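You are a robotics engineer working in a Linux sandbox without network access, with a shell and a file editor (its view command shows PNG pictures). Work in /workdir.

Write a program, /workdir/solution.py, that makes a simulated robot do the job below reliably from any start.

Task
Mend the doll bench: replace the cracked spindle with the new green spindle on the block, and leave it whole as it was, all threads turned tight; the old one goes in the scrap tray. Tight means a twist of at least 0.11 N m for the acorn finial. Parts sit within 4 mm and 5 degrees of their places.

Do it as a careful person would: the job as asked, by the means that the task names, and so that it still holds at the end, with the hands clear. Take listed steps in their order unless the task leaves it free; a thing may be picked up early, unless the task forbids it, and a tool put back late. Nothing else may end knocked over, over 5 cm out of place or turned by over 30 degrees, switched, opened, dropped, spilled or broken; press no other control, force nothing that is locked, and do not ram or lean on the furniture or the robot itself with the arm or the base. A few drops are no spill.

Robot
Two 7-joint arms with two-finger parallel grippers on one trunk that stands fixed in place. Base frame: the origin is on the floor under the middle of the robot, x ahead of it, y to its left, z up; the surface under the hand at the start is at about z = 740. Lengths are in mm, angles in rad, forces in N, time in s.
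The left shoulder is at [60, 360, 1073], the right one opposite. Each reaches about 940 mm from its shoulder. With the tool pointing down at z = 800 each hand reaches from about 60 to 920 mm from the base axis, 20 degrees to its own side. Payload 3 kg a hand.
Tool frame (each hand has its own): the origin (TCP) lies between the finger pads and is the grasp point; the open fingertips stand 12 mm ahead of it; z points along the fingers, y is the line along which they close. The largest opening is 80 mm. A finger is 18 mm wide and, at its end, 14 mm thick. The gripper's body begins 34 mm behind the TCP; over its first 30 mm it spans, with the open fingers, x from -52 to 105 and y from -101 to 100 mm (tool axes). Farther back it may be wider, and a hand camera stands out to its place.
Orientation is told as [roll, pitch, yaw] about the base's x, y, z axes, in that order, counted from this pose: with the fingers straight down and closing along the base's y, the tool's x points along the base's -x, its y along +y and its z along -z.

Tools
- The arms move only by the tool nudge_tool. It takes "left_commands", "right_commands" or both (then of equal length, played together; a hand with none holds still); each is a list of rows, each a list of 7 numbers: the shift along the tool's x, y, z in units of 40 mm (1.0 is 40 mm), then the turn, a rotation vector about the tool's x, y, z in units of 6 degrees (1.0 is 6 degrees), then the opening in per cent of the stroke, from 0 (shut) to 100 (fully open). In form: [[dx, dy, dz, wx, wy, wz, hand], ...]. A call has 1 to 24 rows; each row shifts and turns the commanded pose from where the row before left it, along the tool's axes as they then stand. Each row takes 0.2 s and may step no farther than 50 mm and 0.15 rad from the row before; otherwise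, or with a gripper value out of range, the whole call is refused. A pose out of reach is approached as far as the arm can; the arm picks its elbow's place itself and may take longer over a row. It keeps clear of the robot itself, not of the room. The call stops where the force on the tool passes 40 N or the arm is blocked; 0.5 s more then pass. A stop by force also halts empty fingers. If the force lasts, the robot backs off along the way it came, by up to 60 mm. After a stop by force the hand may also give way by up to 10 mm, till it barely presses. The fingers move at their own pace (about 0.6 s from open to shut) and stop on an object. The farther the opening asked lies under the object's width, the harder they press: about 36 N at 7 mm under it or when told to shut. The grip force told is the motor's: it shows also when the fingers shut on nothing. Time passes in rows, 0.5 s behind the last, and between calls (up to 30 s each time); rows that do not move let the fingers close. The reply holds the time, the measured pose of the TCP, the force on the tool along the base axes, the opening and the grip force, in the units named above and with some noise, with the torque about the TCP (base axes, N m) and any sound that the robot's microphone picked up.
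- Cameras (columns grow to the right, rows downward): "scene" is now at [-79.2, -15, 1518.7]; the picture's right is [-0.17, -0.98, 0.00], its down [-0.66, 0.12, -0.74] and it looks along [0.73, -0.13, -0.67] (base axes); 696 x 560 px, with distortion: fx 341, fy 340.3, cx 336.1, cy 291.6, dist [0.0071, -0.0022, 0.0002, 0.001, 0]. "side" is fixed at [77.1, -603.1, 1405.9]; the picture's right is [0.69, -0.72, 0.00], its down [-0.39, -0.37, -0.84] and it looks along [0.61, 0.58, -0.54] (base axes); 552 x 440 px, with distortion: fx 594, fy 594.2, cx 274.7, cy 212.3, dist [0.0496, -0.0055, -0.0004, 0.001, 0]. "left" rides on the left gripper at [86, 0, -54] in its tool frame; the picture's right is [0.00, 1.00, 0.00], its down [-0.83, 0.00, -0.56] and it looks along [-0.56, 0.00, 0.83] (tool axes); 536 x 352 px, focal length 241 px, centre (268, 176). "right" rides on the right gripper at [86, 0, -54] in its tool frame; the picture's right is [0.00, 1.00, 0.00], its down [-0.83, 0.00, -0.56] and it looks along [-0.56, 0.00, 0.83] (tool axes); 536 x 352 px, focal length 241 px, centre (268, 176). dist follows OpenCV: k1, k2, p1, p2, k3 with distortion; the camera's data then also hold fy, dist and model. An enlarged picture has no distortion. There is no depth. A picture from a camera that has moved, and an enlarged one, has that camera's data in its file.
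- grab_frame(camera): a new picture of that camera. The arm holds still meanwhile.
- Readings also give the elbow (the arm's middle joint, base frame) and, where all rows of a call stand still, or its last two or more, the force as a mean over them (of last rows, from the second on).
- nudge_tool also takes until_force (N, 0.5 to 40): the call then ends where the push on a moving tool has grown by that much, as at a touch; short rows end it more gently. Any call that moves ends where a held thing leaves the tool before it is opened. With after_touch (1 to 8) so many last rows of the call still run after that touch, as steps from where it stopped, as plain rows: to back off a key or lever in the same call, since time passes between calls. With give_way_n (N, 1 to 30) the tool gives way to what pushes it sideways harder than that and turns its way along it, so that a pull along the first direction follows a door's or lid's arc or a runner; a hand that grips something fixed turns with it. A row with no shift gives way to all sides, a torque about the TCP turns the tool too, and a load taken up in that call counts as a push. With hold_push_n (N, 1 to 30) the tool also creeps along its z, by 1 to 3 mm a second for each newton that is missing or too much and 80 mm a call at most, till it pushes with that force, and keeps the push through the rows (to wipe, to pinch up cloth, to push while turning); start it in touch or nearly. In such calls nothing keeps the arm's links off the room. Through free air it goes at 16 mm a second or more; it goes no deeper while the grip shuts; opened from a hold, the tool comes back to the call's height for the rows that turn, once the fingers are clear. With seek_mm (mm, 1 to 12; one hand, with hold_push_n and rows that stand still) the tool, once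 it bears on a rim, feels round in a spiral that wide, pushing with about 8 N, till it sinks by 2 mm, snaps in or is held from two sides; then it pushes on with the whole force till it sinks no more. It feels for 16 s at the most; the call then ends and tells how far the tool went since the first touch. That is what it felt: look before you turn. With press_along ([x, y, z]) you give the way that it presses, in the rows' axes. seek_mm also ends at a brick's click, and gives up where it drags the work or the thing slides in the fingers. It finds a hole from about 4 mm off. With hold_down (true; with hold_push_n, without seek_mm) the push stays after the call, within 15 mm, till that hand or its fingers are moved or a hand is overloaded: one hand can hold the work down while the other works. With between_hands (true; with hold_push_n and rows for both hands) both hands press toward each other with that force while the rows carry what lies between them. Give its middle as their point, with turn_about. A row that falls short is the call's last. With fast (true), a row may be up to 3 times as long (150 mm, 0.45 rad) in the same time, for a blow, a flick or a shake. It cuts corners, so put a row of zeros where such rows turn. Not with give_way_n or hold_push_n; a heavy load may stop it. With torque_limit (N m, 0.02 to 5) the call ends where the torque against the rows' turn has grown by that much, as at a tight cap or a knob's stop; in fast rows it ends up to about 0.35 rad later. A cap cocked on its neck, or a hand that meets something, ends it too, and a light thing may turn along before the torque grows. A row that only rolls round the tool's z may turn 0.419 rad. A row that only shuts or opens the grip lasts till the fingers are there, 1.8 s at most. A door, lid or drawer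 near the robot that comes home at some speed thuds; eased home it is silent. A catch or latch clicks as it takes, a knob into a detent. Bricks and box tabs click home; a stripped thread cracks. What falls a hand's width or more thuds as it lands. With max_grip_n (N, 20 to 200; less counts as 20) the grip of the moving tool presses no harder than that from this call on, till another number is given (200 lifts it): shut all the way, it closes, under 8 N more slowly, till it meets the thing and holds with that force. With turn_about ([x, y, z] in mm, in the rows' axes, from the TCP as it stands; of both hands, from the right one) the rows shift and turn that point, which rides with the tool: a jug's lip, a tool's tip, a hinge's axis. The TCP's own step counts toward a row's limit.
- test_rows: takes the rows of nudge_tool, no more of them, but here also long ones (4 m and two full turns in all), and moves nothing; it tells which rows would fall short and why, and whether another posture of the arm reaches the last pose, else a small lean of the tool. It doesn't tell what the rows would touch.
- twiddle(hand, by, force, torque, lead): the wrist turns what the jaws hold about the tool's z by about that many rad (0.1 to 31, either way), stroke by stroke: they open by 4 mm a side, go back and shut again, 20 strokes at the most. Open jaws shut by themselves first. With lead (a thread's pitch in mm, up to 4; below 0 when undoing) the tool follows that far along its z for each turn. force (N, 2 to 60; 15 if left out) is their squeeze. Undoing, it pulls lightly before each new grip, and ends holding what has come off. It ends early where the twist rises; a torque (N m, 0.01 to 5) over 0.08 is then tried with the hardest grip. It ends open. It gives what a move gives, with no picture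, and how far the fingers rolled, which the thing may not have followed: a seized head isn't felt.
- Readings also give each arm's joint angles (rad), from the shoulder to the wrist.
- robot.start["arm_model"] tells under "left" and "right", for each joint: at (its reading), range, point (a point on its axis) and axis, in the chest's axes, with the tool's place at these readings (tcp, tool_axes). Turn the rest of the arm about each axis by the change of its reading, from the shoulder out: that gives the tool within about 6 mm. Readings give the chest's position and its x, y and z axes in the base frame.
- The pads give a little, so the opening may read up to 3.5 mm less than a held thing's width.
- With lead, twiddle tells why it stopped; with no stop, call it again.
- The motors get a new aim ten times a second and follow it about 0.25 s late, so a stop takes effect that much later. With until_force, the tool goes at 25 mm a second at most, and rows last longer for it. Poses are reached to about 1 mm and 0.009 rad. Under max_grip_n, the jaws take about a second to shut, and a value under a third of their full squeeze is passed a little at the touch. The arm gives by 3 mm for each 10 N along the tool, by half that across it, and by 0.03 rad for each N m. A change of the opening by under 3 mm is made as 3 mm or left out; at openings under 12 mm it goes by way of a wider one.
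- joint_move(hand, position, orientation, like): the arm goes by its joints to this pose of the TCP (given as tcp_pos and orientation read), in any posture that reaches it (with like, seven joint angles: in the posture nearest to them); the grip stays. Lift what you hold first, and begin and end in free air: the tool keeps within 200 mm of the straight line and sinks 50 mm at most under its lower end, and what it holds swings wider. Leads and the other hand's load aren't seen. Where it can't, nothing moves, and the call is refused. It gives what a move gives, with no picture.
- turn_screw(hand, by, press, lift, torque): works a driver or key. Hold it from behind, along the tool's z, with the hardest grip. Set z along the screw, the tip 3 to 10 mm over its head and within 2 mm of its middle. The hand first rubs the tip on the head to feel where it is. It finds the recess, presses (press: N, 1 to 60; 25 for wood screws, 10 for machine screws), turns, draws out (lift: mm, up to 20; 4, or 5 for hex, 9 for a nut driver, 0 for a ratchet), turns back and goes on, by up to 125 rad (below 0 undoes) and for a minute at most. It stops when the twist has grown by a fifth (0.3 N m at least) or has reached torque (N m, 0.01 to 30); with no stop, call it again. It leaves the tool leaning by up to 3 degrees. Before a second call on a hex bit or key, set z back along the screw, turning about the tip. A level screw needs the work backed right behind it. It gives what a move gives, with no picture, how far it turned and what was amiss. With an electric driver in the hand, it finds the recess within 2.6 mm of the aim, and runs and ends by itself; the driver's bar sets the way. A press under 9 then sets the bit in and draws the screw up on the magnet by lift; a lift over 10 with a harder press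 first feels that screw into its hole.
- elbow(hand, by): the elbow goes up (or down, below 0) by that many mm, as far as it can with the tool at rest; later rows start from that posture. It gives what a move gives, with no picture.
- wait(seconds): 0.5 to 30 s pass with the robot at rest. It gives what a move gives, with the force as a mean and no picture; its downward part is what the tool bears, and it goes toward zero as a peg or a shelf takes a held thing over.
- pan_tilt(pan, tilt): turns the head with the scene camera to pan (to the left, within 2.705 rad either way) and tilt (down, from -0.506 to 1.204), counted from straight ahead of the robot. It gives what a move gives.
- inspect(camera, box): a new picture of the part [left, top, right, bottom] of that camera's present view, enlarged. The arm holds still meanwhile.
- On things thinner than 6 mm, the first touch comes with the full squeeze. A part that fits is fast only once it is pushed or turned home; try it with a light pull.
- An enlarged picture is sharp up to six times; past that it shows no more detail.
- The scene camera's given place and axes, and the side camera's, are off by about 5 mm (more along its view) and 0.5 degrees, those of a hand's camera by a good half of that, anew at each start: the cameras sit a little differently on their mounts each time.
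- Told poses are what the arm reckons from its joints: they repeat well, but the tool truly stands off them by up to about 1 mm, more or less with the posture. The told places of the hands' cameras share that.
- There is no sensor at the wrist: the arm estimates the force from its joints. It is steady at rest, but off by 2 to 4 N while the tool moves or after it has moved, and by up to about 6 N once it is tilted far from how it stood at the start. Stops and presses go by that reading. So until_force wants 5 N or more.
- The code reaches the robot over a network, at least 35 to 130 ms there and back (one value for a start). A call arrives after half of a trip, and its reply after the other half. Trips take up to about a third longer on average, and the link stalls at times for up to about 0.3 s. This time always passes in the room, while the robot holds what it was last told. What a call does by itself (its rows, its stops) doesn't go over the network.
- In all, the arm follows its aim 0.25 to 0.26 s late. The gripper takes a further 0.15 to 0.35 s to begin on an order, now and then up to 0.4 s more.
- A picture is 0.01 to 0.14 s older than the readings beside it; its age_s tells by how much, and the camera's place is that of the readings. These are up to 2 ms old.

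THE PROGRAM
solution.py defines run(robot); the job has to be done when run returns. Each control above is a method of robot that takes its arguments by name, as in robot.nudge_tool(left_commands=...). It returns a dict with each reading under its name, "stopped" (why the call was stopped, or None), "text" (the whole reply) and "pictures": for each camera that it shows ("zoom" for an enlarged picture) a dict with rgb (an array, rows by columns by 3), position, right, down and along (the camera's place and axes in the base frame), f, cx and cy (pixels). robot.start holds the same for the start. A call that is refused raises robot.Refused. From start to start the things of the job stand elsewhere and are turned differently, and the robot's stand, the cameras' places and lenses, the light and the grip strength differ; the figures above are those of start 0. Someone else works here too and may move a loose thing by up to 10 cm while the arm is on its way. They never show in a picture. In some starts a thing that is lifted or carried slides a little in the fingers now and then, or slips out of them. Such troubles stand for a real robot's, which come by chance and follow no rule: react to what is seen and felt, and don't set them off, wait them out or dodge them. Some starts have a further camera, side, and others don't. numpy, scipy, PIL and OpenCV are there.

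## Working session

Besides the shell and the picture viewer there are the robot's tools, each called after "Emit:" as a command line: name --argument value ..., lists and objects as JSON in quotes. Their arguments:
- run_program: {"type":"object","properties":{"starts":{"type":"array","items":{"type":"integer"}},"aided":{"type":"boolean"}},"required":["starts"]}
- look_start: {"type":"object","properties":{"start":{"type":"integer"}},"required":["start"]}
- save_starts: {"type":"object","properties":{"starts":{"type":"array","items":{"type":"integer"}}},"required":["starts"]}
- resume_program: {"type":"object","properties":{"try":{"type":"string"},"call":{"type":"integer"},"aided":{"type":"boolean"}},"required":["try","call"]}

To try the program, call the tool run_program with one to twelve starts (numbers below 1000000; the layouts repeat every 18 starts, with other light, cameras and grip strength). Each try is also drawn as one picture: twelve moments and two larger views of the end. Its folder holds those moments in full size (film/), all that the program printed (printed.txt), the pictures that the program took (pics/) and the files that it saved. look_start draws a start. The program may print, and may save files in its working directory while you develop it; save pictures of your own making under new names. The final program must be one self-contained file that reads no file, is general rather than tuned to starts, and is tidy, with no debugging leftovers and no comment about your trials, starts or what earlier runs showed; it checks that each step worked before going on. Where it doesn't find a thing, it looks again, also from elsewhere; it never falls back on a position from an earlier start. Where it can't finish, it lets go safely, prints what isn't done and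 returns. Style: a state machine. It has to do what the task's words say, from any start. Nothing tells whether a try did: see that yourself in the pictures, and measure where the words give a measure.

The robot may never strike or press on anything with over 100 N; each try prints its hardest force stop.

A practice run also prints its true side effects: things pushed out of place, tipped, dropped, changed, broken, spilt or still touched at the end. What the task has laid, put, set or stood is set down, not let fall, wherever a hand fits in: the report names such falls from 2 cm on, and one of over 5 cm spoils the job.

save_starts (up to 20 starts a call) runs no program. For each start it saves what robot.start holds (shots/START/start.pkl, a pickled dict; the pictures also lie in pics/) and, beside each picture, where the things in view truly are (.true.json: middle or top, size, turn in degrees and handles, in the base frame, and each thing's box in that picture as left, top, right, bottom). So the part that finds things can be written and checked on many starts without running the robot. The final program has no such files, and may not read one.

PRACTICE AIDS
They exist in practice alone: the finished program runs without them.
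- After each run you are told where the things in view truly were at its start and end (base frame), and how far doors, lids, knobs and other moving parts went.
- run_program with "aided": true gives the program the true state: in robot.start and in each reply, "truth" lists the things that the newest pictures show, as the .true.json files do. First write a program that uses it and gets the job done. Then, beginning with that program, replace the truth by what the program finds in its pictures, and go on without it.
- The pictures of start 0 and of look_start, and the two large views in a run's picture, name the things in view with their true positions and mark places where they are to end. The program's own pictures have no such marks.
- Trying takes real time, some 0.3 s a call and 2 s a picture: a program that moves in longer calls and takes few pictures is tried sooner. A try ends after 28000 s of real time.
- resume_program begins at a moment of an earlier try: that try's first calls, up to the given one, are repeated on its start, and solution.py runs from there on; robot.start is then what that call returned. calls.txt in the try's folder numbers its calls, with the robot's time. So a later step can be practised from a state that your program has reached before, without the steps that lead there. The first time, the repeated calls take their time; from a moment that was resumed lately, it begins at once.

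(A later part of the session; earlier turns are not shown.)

```bash
cd /workdir && cat dev/src/p8_job.py
```

```text
# ------------------------------------------------------------------------------- the job

class State(enum.Enum):
    SURVEY = "find the bench, the tray and the new spindle"
    STUDY = "find the cracked spindle"
    TURN_BENCH = "turn the bench to suit both hands"
    TAKE_APART = "take off the finials, the crest board and the rail"
    PULL = "pull out the cracked spindle"
    SCRAP = "lay the cracked spindle in the tray"
    BUILD = "fit the new spindle, the rail, the crest board and the finials"
    CHECK_FIT = "check the part last fitted"
    REFIT = "take back a part that doesn't sit right"
    TIGHTEN = "tighten the finials"
    INSPECT = "check that all parts sit right"
    TURN_BACK = "stand the bench as it stood"
    LEAVE = "take the hands away"
    RECOVER = "find out how things stand"
    RETRIEVE = "fetch a part that has gone astray"
    MAKE_ROOM = "shift the bench to where there is room"
    DONE = "done"


DETOURS = (State.RECOVER, State.RETRIEVE, State.MAKE_ROOM)
MOST_VISITS = 20                        # to any one state
HOLD_FORCE = 28
PUSH_FORCE = 30
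CANTS = (3, -4, 5.5, -2.5, 4, -6, 7)    # degrees; pads that are canted bite on a spindle
BOARD_AIMS = (0.9, 1.8, 0.0, 2.5)
SEATED = 3.5
TIGHTENING_GRIPS = (29, 29, 32, 36)     # the fingers slip at about 0.008 N m for each newton
TRIAL_TWIST = 0.11 + 0.07               # N m: tight, and the most that the reading is off by
THREAD_LENGTH = THREAD_TURNS * THREAD_PITCH


def inward(finial):
    """Yaws of a hand over this finial, from the bench's own, whose camera faces the bench."""
    return np.array([-25, 0, 25]) * DEG + np.pi * (finial.seat[0, 3] > 0)


def unscrewed(finial):
    return finial.rest[2, 3] > ACORN_Z + 1


def misfit(part, seen, wanted):
    """How far, in mm, a part is seen from the pose it should have on the bench."""
    if seen is None:
        return np.inf
    return np.linalg.norm(apply(seen, part.skin) - apply(wanted, part.skin), axis=1).max()


class Job:
    def __init__(self, robot):
        readings = dict(robot.start)
        self.failures = (Setback, robot.Refused)
        self.hands = [Hand(robot, name, readings) for name in ("left", "right")]
        self.holder, self.worker = self.hands
        self.scene = Scene(self.hands, Camera("scene", readings["pictures"]["scene"]))
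        self.bench = self.scene.bench
        self.plan = None
        self.views = []
        self.first_pose = None      # of the bench
        self.held_at = None         # the spot of the seat that the holder presses on
        self.fitted = None          # the part last put on the bench
        self.lost = None            # a part that may have fallen, and has to be looked for
        self.stray = None           # a part that may have to be fetched and stood up
        self.tight = []             # the finials that have stood the trial twist
        self.state = State.SURVEY
        self.interrupted = None     # the state to go on with after a recovery

    def run(self):
        visits = Counter()
        while self.state is not State.DONE:
            visits[self.state] += 1
            if visits[self.state] > MOST_VISITS:
                return self.give_up()
            try:
                self.state = getattr(self, self.state.name.lower())()
            except self.failures as setback:
                print(f"Trying to {self.state.value}: {setback}.")
                if self.state not in DETOURS:
                    self.interrupted = self.state
                cramped = isinstance(setback, Cramped) and self.state is not State.MAKE_ROOM
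                self.state = State.MAKE_ROOM if cramped else State.RECOVER
        print("The bench is mended.")

    def back_off(self, hand):
        """Frees a hand from what it was at; a part that it has lost is looked for round there."""
        hand.aim = hand.pose
        if hand.has_lost_load():
            self.lost, hand.load = hand.load, None
            self.lost.pose = footing(hand.pose)
        if hand is self.holder and self.held_at:
            return self.let_go()
        if not hand.load:
            hand.open(min(max(hand.width + 8, 24), 80))
        if hand.aim[2, 3] < 1100:
            hand.reach(raised(hand.aim, 50), 10)

    def give_up(self):
        steps = [lambda: self.back_off(self.worker), lambda: self.back_off(self.holder)]
        steps += [lambda hand=hand: self.park(hand) for hand in self.hands if hand.load]
        steps += [lambda: self.rest(self.worker), lambda: self.rest(self.holder)]
        for step in steps:
            try:
                step()
            except self.failures as setback:
                print(f"Letting go: {setback}.")
        states = list(State)
        last = self.interrupted if self.state in DETOURS else self.state
        left = states[states.index(last):states.index(State.LEAVE)]
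        print("Not done:", "; ".join(state.value for state in left) or State.LEAVE.value)

    # ---- looking

    def overview(self, round_number):
        """Views from the hands and the head, from other places in each round."""
        x, y, z = ((520, 250, 1200), (640, 190, 1150), (430, 350, 1230))[round_number % 3]
        for hand in sorted(self.hands, key=lambda each: each.side * each.aim[1, 3]):
            self.scene.travel(hand, tool_pose((x, hand.side * y, z), 0), None if hand.load else 80)
        return [self.scene.look(hand) for hand in self.hands] + [self.scene.look()]

    def find_crack(self):
        scene = self.scene
        for side in (-90, 90, -60, -120, 60, 120):
            goal = self.plan.lookout(side * DEG, 110, 265)
            if goal is not None:
                scene.travel(self.worker, goal)
                view = scene.look_at_back(self.worker)
                if not scene.track(self.bench, [view]):
                    raise Setback("the bench isn't where it was")
                marks = scene.crack_marks(view)
                if marks.max() > 0.1 + 2 * np.sort(marks)[-2]:
                    return scene.spindles[int(marks.argmax())]
        raise Setback("no spindle shows a crack")

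    def stand_by(self):
        """Brings the holder to where it sees the bench's back."""
        self.let_go()
        goal = self.plan.watch_pose()
        if gap(self.holder.aim, goal)[0] > 25:
            self.bring_holder(goal, 80)

    def bring_holder(self, goal, opening):
        if self.plan.on_holders_side(self.worker.aim):
            self.rest(self.worker)
        self.scene.travel(self.holder, goal, opening)

    def watch(self):
        """The holder's view of the bench's back, with its camera set right by the bench."""
        self.stand_by()
        view = self.scene.look_at_back(self.holder)
        result = fit(self.bench.whole(), self.bench.pose, [view], np.zeros(6),
                     self.scene.background(self.bench), 12, [self.holder.camera])
        if result.support < FOUND:
            raise Setback("the bench isn't where it was")
        return view

    def has_fallen_home(self, part, views):
        """Tells whether a lost part has dropped into its place on the block or on the bench."""
        scene, before = self.scene, part.pose
        if part is scene.new:
            part.put_on(scene.stand, IN_STAND)
            if scene.track(part, views, 8):
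                return True
            part.put_on(None)
            part.pose = before
        rest = scene.on_bench(part, self.watch())
        if rest is None:
            return False
        part.put_on(self.bench, rest)
        if self.interrupted is State.BUILD:
            self.fitted, self.interrupted = part, State.CHECK_FIT
        return True

    def find_again(self, thing, views):
        scene = self.scene
        if not isinstance(thing, Part):
            return any(scene.locate(thing, views, radius) for radius in (150, np.inf))
        around = list(itertools.product((-170, 170), (-170, 170), (0, 100)))
        close = [scene.look(hand, footing(thing.pose)[:3, 3] + around) for hand in self.hands]
        return (self.has_fallen_home(thing, views) or scene.search_fallen(thing, close, 200)
                or thing.round and scene.search_seat(thing, close)
                or scene.search_fallen(thing, views, np.inf))

    # ---- holding the bench

    def hold(self, spot):
        """Has the holder press the seat down at this spot."""
        hand = self.holder
        if self.held_at == spot and hand.read("wrist_force")[2] > HOLD_FORCE - 12:
            return
        if self.held_at:
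            self.lift_holder()
        else:
            self.bring_holder(hold_poses(self.bench.pose, spot)[0], 24)
            self.scene.refind(self.bench, self.worker)
            hand.move(hold_poses(self.bench.pose, spot)[1], 30)
        over, on = hold_poses(self.bench.pose, spot)[2:]
        self.held_at = spot
        hand.move(over, 15)
        hand.reach(on, 4)
        hand.push(HOLD_FORCE, hold_down=True)
        if hand.read("wrist_force")[2] < HOLD_FORCE - 12 or abs(hand.pose[2, 3] - on[2, 3]) > 5:
            self.let_go()
            raise Setback("the holder doesn't bear on the seat")

    def lift_holder(self):
        self.holder.aim = self.holder.pose
        self.holder.move(raised(self.holder.aim, 16), 8)

    def let_go(self):
        if self.held_at:
            high, back = hold_poses(self.bench.pose, self.held_at)[:2]
            self.held_at = None
            self.lift_holder()
            self.holder.move(back, 20)
            self.holder.move(high, 30)

    def rest(self, hand):
        if hand is self.holder:
            self.let_go()
        walls = self.scene.map.walls if self.scene.map else (-560, 560)
        y = np.clip(hand.side * 430, walls[0] + 210, walls[1] - 210)
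        goal = tool_pose((400, y, 1180), 0)
        if gap(hand.aim, goal)[0] > 25:
            self.scene.travel(hand, goal)

    # ---- moving the bench

    def carry_bench(self, goal):
        """Moves the bench by its top part: lifted a little if that is screwed on, or else slid."""
        scene, top = self.scene, self.scene.top_part()
        lift = 6 * all(finial.base is self.bench and not unscrewed(finial) for finial in scene.finials)
        opening = 24 if top.round else 40
        for _ in range(3):
            shift, angle = gap(self.bench.pose, goal)
            if shift < (10 if lift else 20) and angle < 4 * DEG:
                return
            hand, grasp = self.plan.bench_carrier(goal, opening)
            self.rest(self.other(hand))
            self.approach(hand, top, [grasp], opening)
            path = [where @ top.rest @ grasp for where in self.plan.bench_way(goal)[0]]
            self.close_on(hand, top, path[0])
            hand.reach(raised(path[0], lift), 3)
            hand.follow([raised(where, lift) for where in path])
            hand.reach(at_height(hand.aim, path[0][2, 3]), 3)
            self.bench.settle(footing(hand.pose @ np.linalg.inv(top.rest @ grasp)))
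            hand.open(opening)
            hand.move(raised(hand.aim, 75), 25)
            scene.refind(self.bench, hand)
        raise Setback("the bench won't stand where it should")

    # ---- handling parts

    def other(self, hand):
        return self.worker if hand is self.holder else self.holder

    def room_at(self, part, hand, grasps, opening=None):
        """The most room that the hand has at one of these grasps, with the other hand away."""
        options = {"opening": opening or part.opening(grasps[0]), "skip": [part], "alone": True}
        return self.scene.access(hand, part.pose @ grasps, **options).max()

    def handy(self, part):
        """Tells whether the work can go on with the part where it is."""
        return (part.base is self.bench or part is self.scene.cracked
                or stands(part.pose) and part.pose[2, 3] < TABLE_Z + STAND_Z - 1
                and self.room_at(part, self.worker, part.grasps()) > 2)

    def best_grasp(self, hand, part, grasps, opening=None):
        """The easiest of the grasps that the hand has room at and a way to, or None."""
        scene, opening = self.scene, opening or part.opening(grasps[0])
        costs = [awkwardness(grasp) for grasp in grasps]
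        for index in scene.by_room(hand, part.pose @ grasps, costs, opening=opening, skip=[part])[:12]:
            if scene.way(hand, raised(part.pose @ grasps[index], HOVER), opening):
                return grasps[index]
        return None

    def approach(self, hand, part, grasps, opening):
        """Brings the open hand over a part and sees it there; returns the best of the grasps."""
        scene = self.scene
        for _ in range(4):
            grasp = self.best_grasp(hand, part, grasps, opening)
            if grasp is None:
                raise Cramped(f"the {hand.name} hand can't get at the {part.name}")
            scene.travel(hand, raised(part.pose @ grasp, HOVER), opening)
            on_bench = part.pose[2, 3] > TABLE_Z + SPINDLE_Z - 1
            leeway = np.clip(self.room_at(part, hand, [grasp], opening), 2, 8)
            if scene.refind(self.bench if on_bench else part, hand) < leeway:
                return grasp
        raise Setback(f"the {part.name} keeps moving")

    def lower_onto(self, hand, goal):
        above = raised(goal, 30)
        hand.go(hand.arm.between(hand.aim, above, 20, 0.1) + hand.arm.between(above, goal, 8, 0.1))

    def close_on(self, hand, part, goal):
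        self.lower_onto(hand, goal)
        if hand.opening > 60:
            hand.play([(goal, width) for width in np.arange(76, part.width + 5, -4.0)])
        hand.shut()
        if not -3.5 < hand.width - part.width < (3.5 if stands(part.pose) else 9):
            raise Setback(f"the jaws closed to {hand.width} mm on the {part.name}")

    def take(self, hand, part, grasps):
        """Grips a part where it is."""
        grasp = self.approach(hand, part, grasps, part.opening(grasps[0]))
        goal = part.pose @ grasp
        self.close_on(hand, part, goal)
        backward = goal[:3, 1] @ part.pose[:3, 1] < 0 and not (part.round and stands(part.pose))
        square = tool_pose(goal[:3, 3], yaw_of(part.pose) + np.pi * backward, tilt_of(goal))
        off = (np.linalg.inv(goal) @ hand.pose)[:3, 3] * (1, 0, 1)
        hand.load, hand.grip = part, np.linalg.inv(square @ pose(off)) @ part.pose
        part.put_on(None)

    def pick_up(self, part, ways=()):
        """Lifts a loose part in one of these ways, each a hand and its grasps, or else anyhow."""
        choices = [part.awkward_grasps(part.pose)]
        if not (part.round and stands(part.pose)):
            choices.append(part.askew_grasps(part.pose))
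        ways = [*ways, *((hand, grasps) for grasps in choices for hand in (self.worker, self.holder))]
        for hand, grasps in sorted(ways, key=lambda way: -min(self.room_at(part, *way), 5)):
            self.rest(self.other(hand))
            if self.best_grasp(hand, part, grasps) is not None:
                self.take(hand, part, grasps)
                hand.move(raised(hand.aim, 30), 6)
< truncated lines 328-427 >
...    hand.move(self.over_seat(seat, above))
        for attempt in range(4):
            hand.move(self.over_seat(seat, near))
            scene.refind(self.bench, hand)
            scene.check_grip(hand, self.watch())
            if enter(seat, near - 4, attempt):
                break
            hand.move(at_height(hand.aim, self.over_seat(seat, near)[2, 3]), 6)
        else:
            self.park(hand)
            raise Setback(f"the {part.name} doesn't go into its place")
        self.fitted = part
        self.release(hand, self.bench.pose @ seat, self.bench)

    def plug_in(self, seat, height, attempt):
        """Presses the spindle into its hole; tells whether it went in."""
        hand = self.worker
        hand.move(self.over_seat(seat, height), 4)
        hand.sink(self.over_seat(seat, 8), 5)
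        if attempt:
            hand.push(8, seek_mm=3)
        self.press_home(PUSH_FORCE)
        hand.grip = HANGING
        return self.height_over(seat) < 8

    def press_home(self, force):
        """Pushes ever harder on the spindle, with the palm, till it sinks no more at this force."""
        hand = self.worker
        line = hand.aim
        for share in (0.5, 0.75, 1, 1, 1, 1):
            before = hand.pose[2, 3]
            hand.push(share * force, line)
            if share == 1 and before - hand.pose[2, 3] < 1:
                break

    def set_on(self, seat, height, attempt):
        """Sets a finial on its stud; tells whether the stud has entered it."""
        hand = self.worker
        hand.move(self.over_seat(seat, height, 0.3), 4)
        hand.sink(self.over_seat(seat, -1.5, 0.3), 5)
        if attempt and self.height_over(seat) > 1.5:
            hand.push(8, seek_mm=3)
        return self.height_over(seat) <= 1.5

    def slide_on(self, seat, height, attempt):
        """Lowers a board on the posts, unless one end catches and tips it in the fingers.

        It is aimed a little to the rear, where the bench gives way most easily.
        """
        hand, grip, back = self.worker, self.worker.grip, BOARD_AIMS[attempt]
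        started = TENON_TOP - 5.5 - seat[2, 3]
        hand.move(self.over_seat(seat, height, back), 4)
        hand.reach(self.over_seat(seat, started, back), 2)
        self.scene.check_grip(hand, self.watch())
        if gap(grip, hand.grip)[1] > 1.3 * DEG or self.height_over(seat) > started + 3:
            return False
        hand.grip = grip
        hand.sink(self.over_seat(seat, -1.5, back / 2), 5)
        if 1.5 < self.height_over(seat) < 11:
            hand.push(12)
        return True

    # ---- the finials' threads

    def over_finial(self, finial):
        """Brings the open hand over a finial; returns the pose for a low grip across the arch."""
        finial.put_on(self.bench, pose(finial.rest[:3, 3]))
        self.approach(self.worker, finial, [tool_pose(UP * 17, yaw) for yaw in inward(finial)], 33.6)
        grips = np.array([self.bench.pose @ finial.seat @ tool_pose(UP * 17, yaw) for yaw in (0, np.pi)])
        grip = grips[np.argmax(self.worker.arm.solve(grips)[1])]
        self.worker.move(at_height(grip, self.worker.aim[2, 3]), 40)
        return grip

    def loosen(self, finial, grip):
        """A short stroke with a hard grip, low on a finial that is down on the crest board."""
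        hand = self.worker
        forth = [grip @ turn("z", a * DEG) for a in np.linspace(35, -35, 7)]
        self.close_on(hand, finial, forth[0])
        stop = hand.follow(forth[1:])
        hand.open(33.6)
        if stop:
            raise Setback(f"the stroke was stopped: {stop}")

    def wring(self, finial, grip):
        """Turns a finial home till the fingers slip, and then tries whether it is tight."""
        hand = self.worker
        forth = [grip @ turn("z", a * DEG) for a in np.linspace(-33, 33, 11)]
        self.lower_onto(hand, forth[0])
        for force in TIGHTENING_GRIPS:
            for options in ({}, {"torque_limit": TRIAL_TWIST}):
                hand.move(forth[0])
                hand.shut(force)
                stop = hand.follow(forth[1:], **options)
                gripped = abs(hand.width - finial.width) < 3.5
                hand.open(33.6)
                if not gripped or stop and "torque" not in stop:
                    raise Setback(f"the fingers lost the finial: {stop}")
            if stop:
                hand.move(raised(hand.aim, HOVER), 20)
                return
        raise Setback("the finial doesn't come tight")

    def spin(self, finial, way, turns):
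        """Long strokes with a light grip, high enough for the fingers to pass over the arch."""
        hand = self.worker
        place = (self.bench.pose @ finial.seat)[:3, 3] + 25 * UP
        hand.move(tool_pose(place, yaw_of(hand.aim)), 10, 30.4)
        ends = (hand.read("joint angles")[6] - hand.arm.limits[6] + (-0.25, 0.25)) * hand.arm.sign
        hand.go(hand.roll(hand.aim, way * min(way * ends)))
        start, stroke = hand.aim, np.ptp(ends)
        forth = hand.roll(start, way * stroke)
        for _ in range(int(np.ceil(turns * 2 * np.pi / stroke))):
            stop = hand.play([(where, 0.0) for where in [start, *forth, forth[-1]]], max_grip_n=20)
            if stop or abs(hand.width - finial.width) > 3.5:
                raise Setback(f"the fingers lost the finial: {stop or hand.width}")
            stop = hand.play([(where, 30.4) for where in [*forth[::-1], start]])
            if stop:
                raise Setback(f"the stroke was stopped: {stop}")
        hand.move(raised(start, 55), 25)

    # ---- the states

    def survey(self):
        scene = self.scene
        for round_number in range(3):
            self.views = self.overview(round_number)
            if scene.search(self.bench, self.views):
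                scene.track(self.bench, self.views, 5, [view.camera for view in self.views])
                if scene.search(scene.tray, self.views) & scene.search(scene.stand, self.views):
                    scene.map = TableMap(self.views, scene.solids())
                    toward = scene.new.pose[1, 3] - scene.tray.pose[1, 3]
                    self.worker, self.holder = sorted(self.hands, key=lambda h: -h.side * toward)
                    self.plan = Planner(scene, self.worker, self.holder)
                    return State.STUDY
        raise Setback("the bench, the tray or the new spindle isn't to be seen")

    def study(self):
        hand, scene = self.worker, self.scene
        self.rest(self.holder)
        goals = [self.plan.lookout(side * DEG, 45, 310) for side in (0, 90, 180, 270)]
        for goal in sorted((g for g in goals if g is not None), key=hand.arm.unwound_yaw, reverse=True):
            scene.travel(hand, goal, 60)
            self.views.append(scene.look(hand))
        cameras = [scene.head_camera] + [each.camera for each in self.hands]
        if not (scene.track(self.bench, self.views, 12, cameras)
                and scene.track(scene.tray, self.views, 8) and scene.track(scene.new, self.views, 8)):
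            return State.SURVEY
        scene.map = TableMap(self.views, scene.solids())
        scene.cracked = self.find_crack()
        scene.cracked.name = "cracked spindle"
        scene.new.seat = scene.cracked.seat
        self.first_pose = self.bench.pose
        return State.TURN_BENCH

    def turn_bench(self):
        self.carry_bench(self.plan.work_pose())
        return State.TAKE_APART

    def take_apart(self):
        hand, scene = self.worker, self.scene
        part = hand.load or next((part for part in (*scene.finials, scene.crest, scene.rail)
                                  if part.base is self.bench), None)
        if part is None:
            return State.PULL
        if not hand.load:
            self.hold(self.plan.thread_spot)
            if part in scene.finials:
                grip = self.over_finial(part)
                if not unscrewed(part):
                    self.loosen(part, grip)
                    part.put_on(self.bench, raised(part.seat, THREAD_LENGTH))
                    self.spin(part, 1, THREAD_TURNS + 0.4)
                else:
                    self.spin(part, 1, 1.5)
            self.take_off(part)
        self.park(hand)
        return State.TAKE_APART

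    def pull(self):
        hand, part = self.worker, self.scene.cracked
        for cant in CANTS:
            if part.base is not self.bench:
                break
            self.hold(self.plan.pull_spot)
            grasp = self.approach(hand, part, part.grasps(), 24)
            self.draw_out(part, part.pose @ grasp, cant * DEG)
        if part.base is self.bench:
            raise Setback("the spindle is stuck")
        if hand.load:
            plumb = tool_pose(hand.aim[:3, 3], yaw_of(hand.aim))
            hand.move(at_height(plumb, TABLE_Z + STUD_TOP + part.grip_z + 20), 20)
            self.scene.refind(self.bench, hand)
        return State.SCRAP

    def scrap(self):
        scene, part = self.scene, self.scene.cracked
        if part.base is self.bench:
            return State.PULL
        hand = next((hand for hand in self.hands if hand.load), None)
        if hand is None:
            rest = np.linalg.inv(scene.tray.pose) @ part.pose
            if (abs(apply(rest, part.skin))[:, :2] < TRAY_SIZE).all():
                part.put_on(scene.tray, rest)
                return State.BUILD
            hand = max(self.hands, key=lambda each: self.plan.scrap_grasps(each)[1])
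            grasps = part.grasps() if stands(part.pose) else self.plan.scrap_grasps(hand)[0]
            hand = self.pick_up(part, [(hand, grasps), (self.other(hand), grasps)])
        other = self.other(hand)
        self.rest(other)
        laying, room = self.plan.tray_laying(hand, hand.grip)
        if room < 11 and room < self.plan.scrap_grasps(other)[1] - 7:
            self.lay(hand, self.plan.handover_laying(hand, other))
            return State.SCRAP
        if room < 0:
            raise Cramped("the tray is out of reach")
        scene.travel(hand, raised(laying.arc[0], 90))
        if scene.refind(scene.tray, hand) < 8:
            self.lay(hand, laying)
        return State.SCRAP

    def build(self):
        hand, scene = self.worker, self.scene
        part = next((part for part in (scene.new, scene.rail, scene.crest, *scene.finials[::-1])
                     if part.base is not self.bench), None)
        if part is None:
            return State.TIGHTEN
        if not hand.load:
            if not self.handy(part):
                self.stray, self.interrupted = part, State.BUILD
                return State.RETRIEVE
            if part is scene.new or self.plan.on_holders_side(part.pose):
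                self.rest(self.holder)
            self.take(hand, part, part.grasps())
            hand.move(raised(hand.aim, 25), 5)
        self.stand_by()
        self.fit_part(part, self.loose_seat(part))
        return State.CHECK_FIT

    def check_fit(self):
        scene, part = self.scene, self.fitted
        scene.refind(self.bench, self.worker)
        rest = scene.on_bench(part, self.watch())
        if misfit(part, rest, self.loose_seat(part)) < SEATED:
            part.put_on(self.bench, self.loose_seat(part))
            return State.BUILD
        part.put_on(None if rest is None else self.bench, rest)
        self.state = State.REFIT
        raise Setback(f"the {part.name} isn't in its place")

    def refit(self):
        hand, part = self.worker, self.fitted
        if part is self.scene.new and part.base is self.bench:
            self.take(hand, part, part.grasps())
            self.press_home(PUSH_FORCE + 6)
            self.release(hand, self.bench.pose @ part.seat, self.bench)
            return State.CHECK_FIT
        if part.base is self.bench:
            self.hold(self.plan.thread_spot)
            self.take_off(part)
        if hand.load:
            self.park(hand)
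        return State.BUILD

    def tighten(self):
        for finial in self.scene.finials:
            if finial not in self.tight:
                self.hold(self.plan.thread_spot)
                if unscrewed(finial):
                    self.over_finial(finial)
                    self.spin(finial, -1, THREAD_TURNS + 1.4)
                    finial.put_on(self.bench, finial.seat)
                self.wring(finial, self.over_finial(finial))
                self.tight.append(finial)
        return State.INSPECT

    def inspect(self):
        scene = self.scene
        scene.refind(self.bench, self.worker)
        view = self.watch()
        for part in (scene.new, scene.rail, scene.crest):
            if misfit(part, scene.on_bench(part, view), part.seat) > SEATED + 1.5:
                raise Setback(f"the {part.name} is out of its place")
        for finial in scene.finials:
            if misfit(finial, scene.on_bench(finial, view), finial.seat) > 1.3:
                finial.put_on(self.bench, raised(finial.seat, THREAD_LENGTH))
                self.tight.remove(finial)
                return State.TIGHTEN
        return State.TURN_BACK

    def turn_back(self):
        self.carry_bench(self.plan.home_pose(self.first_pose))
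        return State.LEAVE

    def leave(self):
        self.rest(self.holder)
        self.rest(self.worker)
        return State.DONE

    def recover(self):
        scene = self.scene
        self.back_off(self.worker)
        self.back_off(self.holder)
        if scene.cracked is None:
            return State.SURVEY
        missing = [thing for thing in scene.standing([self.lost]) if thing.base is None]
        for round_number in range(3):
            views = self.overview(round_number)
            missing = [thing for thing in missing if not scene.track(thing, views, 8)]
            missing = [thing for thing in missing if not self.find_again(thing, views)]
            if self.lost and self.find_again(self.lost, views):
                self.stray, self.lost = self.lost, None
            if not missing and not self.lost:
                scene.map = TableMap(views, scene.solids())
                return State.RETRIEVE if self.stray else self.interrupted
        raise Setback(f"the {(self.lost or missing[0]).name} isn't to be seen")

    def retrieve(self):
        part = self.stray
        hand = next((hand for hand in self.hands if hand.load), None)
        if hand is None:
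            if self.handy(part):
                self.stray = None
                return self.interrupted
            if not (part.round or stands(part.pose)):
                self.lost = part
                raise Setback(f"the {part.name} lies on its side")
            hand = self.pick_up(part)
        self.park(hand)
        self.lost = part
        return State.RECOVER

    def make_room(self):
        self.let_go()
        for hand in self.hands:
            if hand.load:
                self.park(hand)
        self.carry_bench(self.plan.work_pose())
        return State.RECOVER


def run(robot):
    Job(robot).run()
```

```bash
cd /workdir && sed -n 325,430p dev/src/p8_job.py
```

```text
            if self.best_grasp(hand, part, grasps) is not None:
                self.take(hand, part, grasps)
                hand.move(raised(hand.aim, 30), 6)
                return hand
        raise Cramped(f"neither hand can get at the {part.name}")

    def take_off(self, part):
        """Lifts a loose part off the bench; a board that is wedged askew, by its low end."""
        hand, rest = self.worker, part.rest
        grasps = part.grasps()
        if part.round:
            grasps = [tool_pose(UP * part.grip_z, yaw) for yaw in inward(part)]
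        elif abs(rest[2, 0]) > 2 * DEG:
            upright = pose(axes=rest[:3, :3].T)
            grasps = [pose((-92 * np.sign(rest[2, 0]), 0, 0)) @ upright @ grasp for grasp in grasps]
        self.take(hand, part, grasps)
        start = hand.aim
        stop = hand.reach(raised(start, 5), 2)
        if stop or part.round and hand.resting_force() < -9:
            hand.reach(start, 2)
            hand.load = None
            part.put_on(self.bench, rest)
            raise Setback(f"the {part.name} doesn't come off")
        hand.move(raised(start, part.clear), 5)

    def draw_out(self, part, goal, cant):
        """One pull on a spindle, from the height at which the palm meets its tip."""
        hand = self.worker
        self.lower_onto(hand, raised(goal, 11))
        hand.sink(goal, 5)
        start = at_height(goal, hand.pose[2, 3] + 0.5)
        hand.move(start)
        hand.shut()
        cant *= np.sign(start[:3, 1] @ self.bench.pose[:3, 1])
        canted = start @ pose(PAD_MIDDLE) @ turn("x", cant) @ pose(-PAD_MIDDLE)
        stop = hand.follow([canted] + [raised(canted, h) for h in np.arange(0, 22.6, 1.25)])
        force = hand.resting_force()
        if not stop and force > -7 and abs(hand.width - part.width) < 2:
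            hand.load, hand.grip = part, HANGING
            part.put_on(None)
        else:
            hand.open(24)
            hand.move(raised(goal, HOVER))

    def release(self, hand, where, base=None):
        """Opens the hand on the held part, which is then at that pose, and rises."""
        part = hand.load
        hand.open(max(hand.width, part.width) + 14)
        hand.load, part.pose = None, where
        if base:
            part.put_on(base, np.linalg.inv(base.pose) @ where)
        hand.move(raised(hand.aim, HOVER), 15)

    def park(self, hand):
        scene, part = self.scene, hand.load
        where = self.plan.parking_pose(hand)
        scene.travel(hand, raised(where @ part.set_down(hand.grip)[1], 30))
        scene.check_grip(hand, scene.look(hand))
        rest, tool = part.set_down(hand.grip)
        hand.reach(raised(where @ tool, 8), 10)
        hand.reach(raised(where @ tool, -0.7), 3)
        self.release(hand, where @ rest)
        scene.refind(part, hand)

    def lay(self, hand, laying):
        """Lays the spindle down; a hanging one is stood on its foot and tipped between the fingers."""
        part, first = hand.load, laying.arc[0]
        self.scene.travel(hand, raised(first, 45))
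        hand.move(raised(first, 6), 12)
        stop = hand.follow([raised(first, 2), *laying.arc], max_grip_n=20)
        if stop and gap(hand.pose, laying.arc[-1])[0] > 20:
            raise Setback(f"laying the spindle down was stopped: {stop}")
        self.release(hand, laying.spindle)
        self.scene.refind(part, hand)

    # ---- putting parts on the bench

    def loose_seat(self, part):
        return raised(part.seat, THREAD_LENGTH * (part in self.scene.finials))

    def over_seat(self, seat, height, back=0.0):
        """The worker's pose with its load this far over a seat, and toward the bench's rear."""
        return self.bench.pose @ pose((0, back, height)) @ seat @ np.linalg.inv(self.worker.grip)

    def height_over(self, seat):
        return self.worker.pose[2, 3] - self.over_seat(seat, 0)[2, 3]

    def fit_part(self, part, seat):
        """Brings the held part down into this seat on the bench and lets go of it there."""
        hand, scene = self.worker, self.scene
        yaws = inward(part) if part in scene.finials else np.arange(0, 360, 10 if part.round else 360) * DEG
        seats = [seat @ turn("z", yaw) for yaw in yaws]
        roomy = scene.by_room(hand, [self.over_seat(seat, 0) for seat in seats],
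                              opening=part.width + 14, touch=self.bench.members())
        if not len(roomy):
            raise Cramped(f"there is no room to fit the {part.name}")
        seat = seats[roomy[0]]
        enter = self.plug_in if part is scene.new else self.set_on if part.round else self.slide_on
        above = STUD_TOP + 28 - seat[2, 3]
        near = part.clear - (seat - part.seat)[2, 3]
        scene.travel(hand, self.over_seat(seat, above, 40))
        scene.refind(self.bench, hand)
        hand.move(self.over_seat(seat, above))
        for attempt in range(4):
            hand.move(self.over_seat(seat, near))
            scene.refind(self.bench, hand)
```

```bash
cd /workdir && cat dev/src/p6_scene.py dev/src/p1_shapes.py
```

```text
# ----------------------------------------------------------------------------- the scene

FOUND = 0.5             # the share of an outline that has to be seen to believe a fit
ALL_SPOTS = np.array(list(itertools.product(range(330, 1050, 6), range(-750, 750, 6), [TABLE_Z])))
BENCH_MIDDLE = np.array([0.0, -32.5, 0.0])


def spots_near(where, radius):
    return ALL_SPOTS[np.linalg.norm((ALL_SPOTS - where[:3, 3])[:, :2], axis=1) < radius]


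class Scene(Room):
    """The things of the job, found in pictures and followed from there on."""

    def __init__(self, hands, head_camera):
        self.head_camera = head_camera
        self.bench = Thing("bench", FRAME)
        self.tray = Thing("tray", TRAY)
        self.stand = Thing("block", STAND)
        self.spindles = [Part("spindle", SPINDLE, (x, 0, SPINDLE_Z), SPINDLE_GRIP_Z, 10.8, 22)
                         for x in SPINDLE_XS]
        self.new = Part("new spindle", SPINDLE, (0, 0, SPINDLE_Z), SPINDLE_GRIP_Z, 10.8, 22)
        self.rail = Part("rail", RAIL, (0, 0, RAIL_Z), 14, 21.0, 48)
        self.crest = Part("crest board", CREST, (0, 0, CREST_Z), 20, 17.0, 36)
        self.finials = [Part("finial", ACORN, (x, 0, ACORN_Z), 16, 23.0, 20) for x in POST_XS]
        self.cracked = None
        for part in (*self.spindles, self.rail, self.crest, *self.finials):
            part.put_on(self.bench, part.seat)
        self.new.put_on(self.stand, IN_STAND)
        super().__init__(hands, [*self.bench.members(), self.tray, self.stand, self.new])

    def loose_parts(self):
        return [thing for thing in self.standing() if isinstance(thing, Part) and thing.base is None]

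    def top_part(self):
        """The uppermost board on the bench, or else a sound spindle near its middle."""
        spindles = sorted(self.spindles, key=lambda spindle: abs(spindle.seat[0, 3]))
        return next(part for part in (self.crest, self.rail, *spindles)
                    if part.base is self.bench and part is not self.cracked)

    def look(self, hand=None, at=None):
        """A view from a hand's camera or the head's, enlarged if there are points to look at."""
        camera = hand.camera if hand else self.head_camera
        call = (hand or self.hands[0]).call
        if at is None:
            picture = call("grab_frame", camera=camera.name)["pictures"][camera.name]
        else:
            picture = call("inspect", camera=camera.name, box=camera.box(at, hand.pose))["pictures"]["zoom"]
        return self.view_of(camera, picture, hand)

    def view_of(self, camera, picture, hand):
        fingers = placed(finger_solids(hand.width), hand.pose) if hand else []
        balls = [ball for other in self.hands if other is not hand for ball in zip(*other.balls_now())]
        return View(camera, picture, fingers, balls)

    def look_at_back(self, hand):
        corners = itertools.product((-125, 125), (-15, 15), (55, 265))
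        return self.look(hand, apply(self.bench.pose, list(corners)))

    def background(self, thing, skip=()):
        """The solids of all that isn't this thing or on it, held parts too."""
        held = [solid for hand in self.hands if hand.load not in (None, thing)
                for solid in placed(hand.load.shape, hand.pose @ hand.grip)]
        around = [self.tray] * (thing is self.cracked)
        return self.solids([*thing.members(), *around, *skip]) + held

    def track(self, thing, views, reach=20, calibrate=()):
        """Fits a thing near where it was; tells whether it is there."""
        foot, rest = footing(thing.pose), rest_of(thing.pose)
        play = ROUND_ON_TABLE if thing.round and stands(rest) else ON_TABLE
        errors = [camera.error for camera in calibrate]
        result = fit(placed(thing.whole(), rest), foot, views, play, self.background(thing),
                     reach, calibrate)
        needed = FOUND if gap(foot, result.pose)[0] > 4 else 0.6 * FOUND
        if result.support < needed or result.count < 15:
            for camera, error in zip(calibrate, errors):
                camera.error = error
            return False
        thing.settle(footing(result.pose) @ rest)
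        return True

    def search(self, thing, views, radius=np.inf):
        """Looks for a thing all over the table, or this far round where it was."""
        where = pose(UP * TABLE_Z) if thing.pose is None else thing.pose
        fits = find(placed(thing.whole(), rest_of(where)), views, spots_near(where, radius),
                    self.background(thing))
        best = max(fits, key=lambda result: result.support, default=Fit(None, 0, 0))
        if best.support > 0.4:
            thing.settle(best.pose @ rest_of(where))
        return best.support > 0.4

    def search_fallen(self, part, views, radius):
        """Looks for a part that may stand or lie on the table or the block."""
        spots = spots_near(part.pose, radius)
        spots = spots[self.map.inland(spots) > 0]
        floors = STAND_Z * (self.stand.distance(spots) < 1)
        best, most = None, FOUND
        for floor, rest in itertools.product(np.unique(floors), part.fallen_rests()):
            shape = placed(part.shape, raised(rest, floor))
            others = self.background(part, [self.stand] if floor else [])
            for result in find(shape, views, spots[floors == floor], others):
                both, either = np.sum([view.overlap(placed(shape, result.pose), others) for view in views], 0)
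                score = 0.7 * both / (either + 1) + 0.3 * result.support
                if score > most + 0.01:
                    best, most = result.pose @ raised(rest, floor), score
        if best is not None:
            part.settle(best)
        return best is not None

    def search_seat(self, part, views):
        """Looks for a part on the seat, where green on green shows only by its shading."""
        bench, others = self.bench.pose, self.background(part)
        others = [solid for solid in others if solid.corners[:, 2].max() > TABLE_Z + SEAT_Z + 1]
        tops = [(view.draw(placed([SEAT_TOP], bench))[0] > 0) & ~view.taken_by(others) for view in views]
        shifts = np.mgrid[-100:101:2.5, -34:34:1.5, 0:1].reshape(3, -1).T @ bench[:3, :3].T
        best, most = None, FOUND
        yaws = np.arange(0, 360, 360 if part.shape is ACORN else 3) * DEG
        for rest, yaw in itertools.product(part.fallen_rests()[part.shape is SPINDLE:], yaws):
            where = bench @ pose((0, -45, SEAT_Z)) @ turn("z", yaw) @ rest
            scores = np.mean([view.relief(placed(part.shape, where), shifts, top)
                              for view, top in zip(views, tops)], 0)
            if scores.max() > most:
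                best, most = pose(shifts[scores.argmax()]) @ where, scores.max()
        if best is not None:
            part.settle(best)
        return best is not None

    def locate(self, thing, views, radius):
        """Finds a thing, with what it stands on, up to this far from where it was."""
        carrier = self.stand if thing.base is self.stand else thing
        before = carrier.pose
        if self.search(carrier, views, radius) and self.track(thing, views):
            return True
        carrier.settle(before)
        return False

    def refind(self, thing, hand):
        """Sees from this hand where a thing is now; tells how far it has moved."""
        before = thing.pose
        view = self.look(hand)
        if hand.load:
            self.check_grip(hand, view)
        if not (self.track(thing, [view]) or self.locate(thing, [view], 130)):
            raise Setback(f"the {thing.name} isn't where it was")
        shift, angle = gap(before, thing.pose)
        return shift + 100 * angle

    def check_grip(self, hand, view):
        """Follows the held part where the view shows that it has slid between the fingers."""
        part = hand.load
        if hand.has_lost_load():
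            raise Setback(f"the {part.name} is no longer held")
        own = view.camera is hand.camera
        play = (0 if own else 3, 0.7 * own, 3, 0, 0.1 * (part not in self.finials), 0)
        result = fit(placed(part.shape, hand.grip), hand.pose, [view], play, self.background(part))
        slide = np.linalg.inv(hand.pose) @ result.pose
        foot = apply(hand.grip, part.skin[part.skin[:, 2] < 5])
        shift = np.linalg.norm(apply(slide, foot) - foot, axis=1).max()
        if result.support > FOUND and result.count >= 20 and shift > (4.0 if own else 0.4):
            hand.grip = slide @ hand.grip

    def on_bench(self, part, view):
        """The pose, in the bench's frame, in which the view shows a part on or over its seat."""
        perches = [(0, 0), (6, 0)] + [(12, pitch) for pitch in (-0.1, 0, 0.1)] * (not part.round)
        best = Fit(None, 0.6, 0)
        for lift, pitch in perches:
            start = self.bench.pose @ raised(part.seat, lift) @ turn("y", pitch)
            result = fit(part.shape, start, [view], (1, 0.3, 8, 0, 0.1, 0), self.background(part), 20)
            if result.count >= 40 and result.support > best.support + 0.03:
                best = result
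        if best.pose is None:
            return None
        rest = np.linalg.inv(self.bench.pose) @ best.pose
        return at_height(rest, max(rest[2, 3], part.seat[2, 3]))

    def crack_marks(self, view):
        """For each spindle, the share of its near side that isn't green."""
        marks = []
        for spindle in self.spindles:
            facing = heading(view.pose[:3, 3] - spindle.pose[:3, 3])
            points = [spindle.pose[:3, 3] + 5.5 * level(facing + a) + UP * z
                      for a in np.linspace(-0.7, 0.7, 9) for z in np.linspace(46, 78, 33)]
            marks.append(np.mean(1 - view.lookup(view.match[GREEN], view.project(points), 1)))
        return np.array(marks)
"""Mend the doll bench: swap its cracked spindle for the new one and build it up again.

One hand, the worker, handles all parts. The other, the holder, presses the seat onto the
table wherever the worker pulls or twists. Things are found by fitting their outlines to
pictures, and moves are checked against a model of the arms and of what is on the table.
Lengths are in mm, angles in rad, forces in N; a pose is a 4 x 4 matrix in the base frame.
"""
import enum
import itertools
from collections import Counter, namedtuple

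import cv2
import numpy as np
from scipy import ndimage
from scipy.spatial.transform import Rotation

TABLE_Z = 740.0
UP = np.array([0.0, 0.0, 1.0])
DEG = np.pi / 180


# ------------------------------------------------------------------------------ geometry

def pose(place=(0, 0, 0), axes=None):
    result = np.eye(4)
    result[:3, 3] = place
    if axes is not None:
        result[:3, :3] = axes
    return result


def turn(axis, angle):
    return pose(axes=Rotation.from_euler(axis, angle).as_matrix())


def nudged(twist):
    """The pose that shifts by twist[:3] and turns by the rotation vector twist[3:]."""
    return pose(twist[:3], Rotation.from_rotvec(twist[3:]).as_matrix())


def apply(where, points):
    return np.asarray(points, float) @ where[:3, :3].T + where[:3, 3]


def heading(vector):
    return float(np.arctan2(vector[1], vector[0]))


def level(angle):
    return np.array([np.cos(angle), np.sin(angle), 0.0])


def wrapped(angle):
    return (angle + np.pi) % (2 * np.pi) - np.pi


def gap(a, b):
    """How far apart two poses are, and the angle between them."""
    between = np.linalg.inv(a) @ b
    return np.linalg.norm(between[:3, 3]), Rotation.from_matrix(between[:3, :3]).magnitude()


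def raised(where, height):
    return pose(UP * height) @ where


def at_height(where, z):
    return raised(where, z - where[2, 3])


def footing(where):
    """The level pose on the table under this one."""
    return pose((*where[:2, 3], TABLE_Z)) @ turn("z", heading(where[:3, 1]) - np.pi / 2)


def rest_of(where):
    """The pose as seen from its footing."""
    return np.linalg.inv(footing(where)) @ where


def stands(where):
    return where[2, 2] > 0.9


# -------------------------------------------------------------------------------- shapes
# A shape is a list of convex solids. Its origin is the middle of its foot, z points up and
# x runs along it. The bench's origin is under the middle of its back; its seat is at -y.

GREEN, YELLOW, GREY, PALE, PLAIN, HIDDEN = range(1, 7)
Solid = namedtuple("Solid", "corners colour")


def block(xs, ys, zs, colour):
    return Solid(np.array(list(itertools.product(xs, ys, zs)), float), colour)


def lathe(profile, colour, x=0.0, y=0.0):
    """A turned piece from its (height, radius) pairs."""
    ring = np.array([level(a) for a in np.arange(16) * np.pi / 8]) * 1.01
    return Solid(np.vstack([ring * radius + (x, y, z) for z, radius in profile]), colour)


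def placed(shape, where):
    return [Solid(apply(where, solid.corners), solid.colour) for solid in shape]


SEAT_Z = 75.0
POST_XS = (-88.0, 88.0)
SPINDLE_XS = (-51.0, -17.0, 17.0, 51.0)
SPINDLE_Z, RAIL_Z, CREST_Z, ACORN_Z = 63.0, 161.0, 173.0, 191.0
TENON_TOP, STUD_TOP = 189.0, 201.0      # of the posts
SPINDLE_LENGTH = 108.0
SPINDLE_GRIP_Z = 76.0                   # the palm is just clear of the spindle's tip
THREAD_TURNS = 6.0
THREAD_PITCH = 1.0

SEAT_TOP = block((-102, 102), (-77, 12), (SEAT_Z, SEAT_Z), GREEN)
FRAME = [block((-105, 105), (-80, 15), (57, SEAT_Z), GREEN)]
for post_x in POST_XS:
    FRAME += [lathe([(SEAT_Z, 6.8), (96, 8), (101.5, 6.3)], GREEN, post_x),
              lathe([(101.5, 6.3), (108.5, 8), (RAIL_Z - 0.1, 7.1)], GREEN, post_x),
              lathe([(RAIL_Z, 4), (CREST_Z - 0.1, 4)], PLAIN, post_x),
              lathe([(CREST_Z, 4), (TENON_TOP, 4)], PLAIN, post_x),
              lathe([(TENON_TOP, 3), (200, 3), (STUD_TOP, 2)], PLAIN, post_x)]
    FRAME += [lathe([(0, 9), (57, 11)], HIDDEN, post_x, y) for y in (0, -66)]

SPINDLE = [lathe([(0, 4.2), (11.9, 4.4)], PLAIN),
           lathe([(12, 6.2), (29, 6.7), (36, 5.4)], GREEN),
           lathe([(36, 5.4), (40.5, 6.4), (45, 5.4)], GREEN),
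           lathe([(45, 5.4), (63, 5.8), (97, 4.6)], GREEN),
           lathe([(97, 3.2), (103, 3.2), (SPINDLE_LENGTH, 0.8)], PLAIN)]
RAIL = [block((-103, 103), (-11, 11), (0, 12), GREEN)]
CREST = [block((-103, 103), (-9, 9), (0, 18), YELLOW),
         Solid(np.array([(66 * np.cos(a), y, 18 + 22 * np.sin(a))
                         for a in np.linspace(0, np.pi, 17) for y in (-7.2, 7.2)]), YELLOW)]
ACORN = [lathe([(0, 8.3), (4, 11.3), (14.5, 12), (21.5, 9.5), (27, 4.3), (30.6, 2)], GREEN)]
TRAY = [Solid(np.array([(x * (72 + 8 * np.cos(a)), y * (47 + 8 * np.sin(a)), z)
                        for x, y, z in itertools.product((-1, 1), (-1, 1), (0, 32))
                        for a in (0, np.pi / 4, np.pi / 2)]), GREY)]
TRAY_SIZE = np.array([80, 55])      # half its length and width
TRAY_FLOOR = 4.0
STAND_Z = 24.0
STAND = [block((-27, 83), (-30, 30), (0, STAND_Z), PALE)]   # its origin is under the new spindle
IN_STAND = pose((0, 0, 12))

UPRIGHT = np.eye(4)     # the ways a part rests; the foot of one that lies points along x
LYING = pose((SPINDLE_LENGTH / 2, 0, 7.6)) @ turn("y", -91.8 * DEG)
ACORN_LYING = pose((14.4, 0, 16.2)) @ turn("y", -110 * DEG)
CREST_LYING = pose((0, 20, 9)) @ turn("x", 90 * DEG)


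def bounds(shape):
    """The low and high corners of a box round each solid."""
    return np.array([[solid.corners.min(0), solid.corners.max(0)] for solid in shape])


def skin(shape):
    """Points spread along the edges of those boxes."""
    points = []
    for low, high in bounds(shape):
        counts = np.ceil((high - low) / 15).astype(int) + 1
        cells = np.indices(counts).reshape(3, -1).T
        on_edge = ((cells == 0) | (cells == counts - 1)).sum(1) >= 2
        points.append(low + (high - low) * cells[on_edge] / (counts - 1))
    points = np.vstack(points)
    return points[np.unique(np.rint(points / 9), axis=0, return_index=True)[1]]


def finger_solids(width):
    """The two fingers at this opening, in the tool frame and a little too large."""
    sections = [(13, 10, -0.5, 15.5), (-7, 10.5, -0.5, 17), (-40, 13, 5, 32)]
    return [Solid(np.array([(sx * x, side * (width / 2 + y), z) for z, x, *ys in pair
                            for y in ys for sx in (-1, 1)], float), HIDDEN)
            for side in (-1, 1) for pair in (sections[:2], sections[1:])]
```

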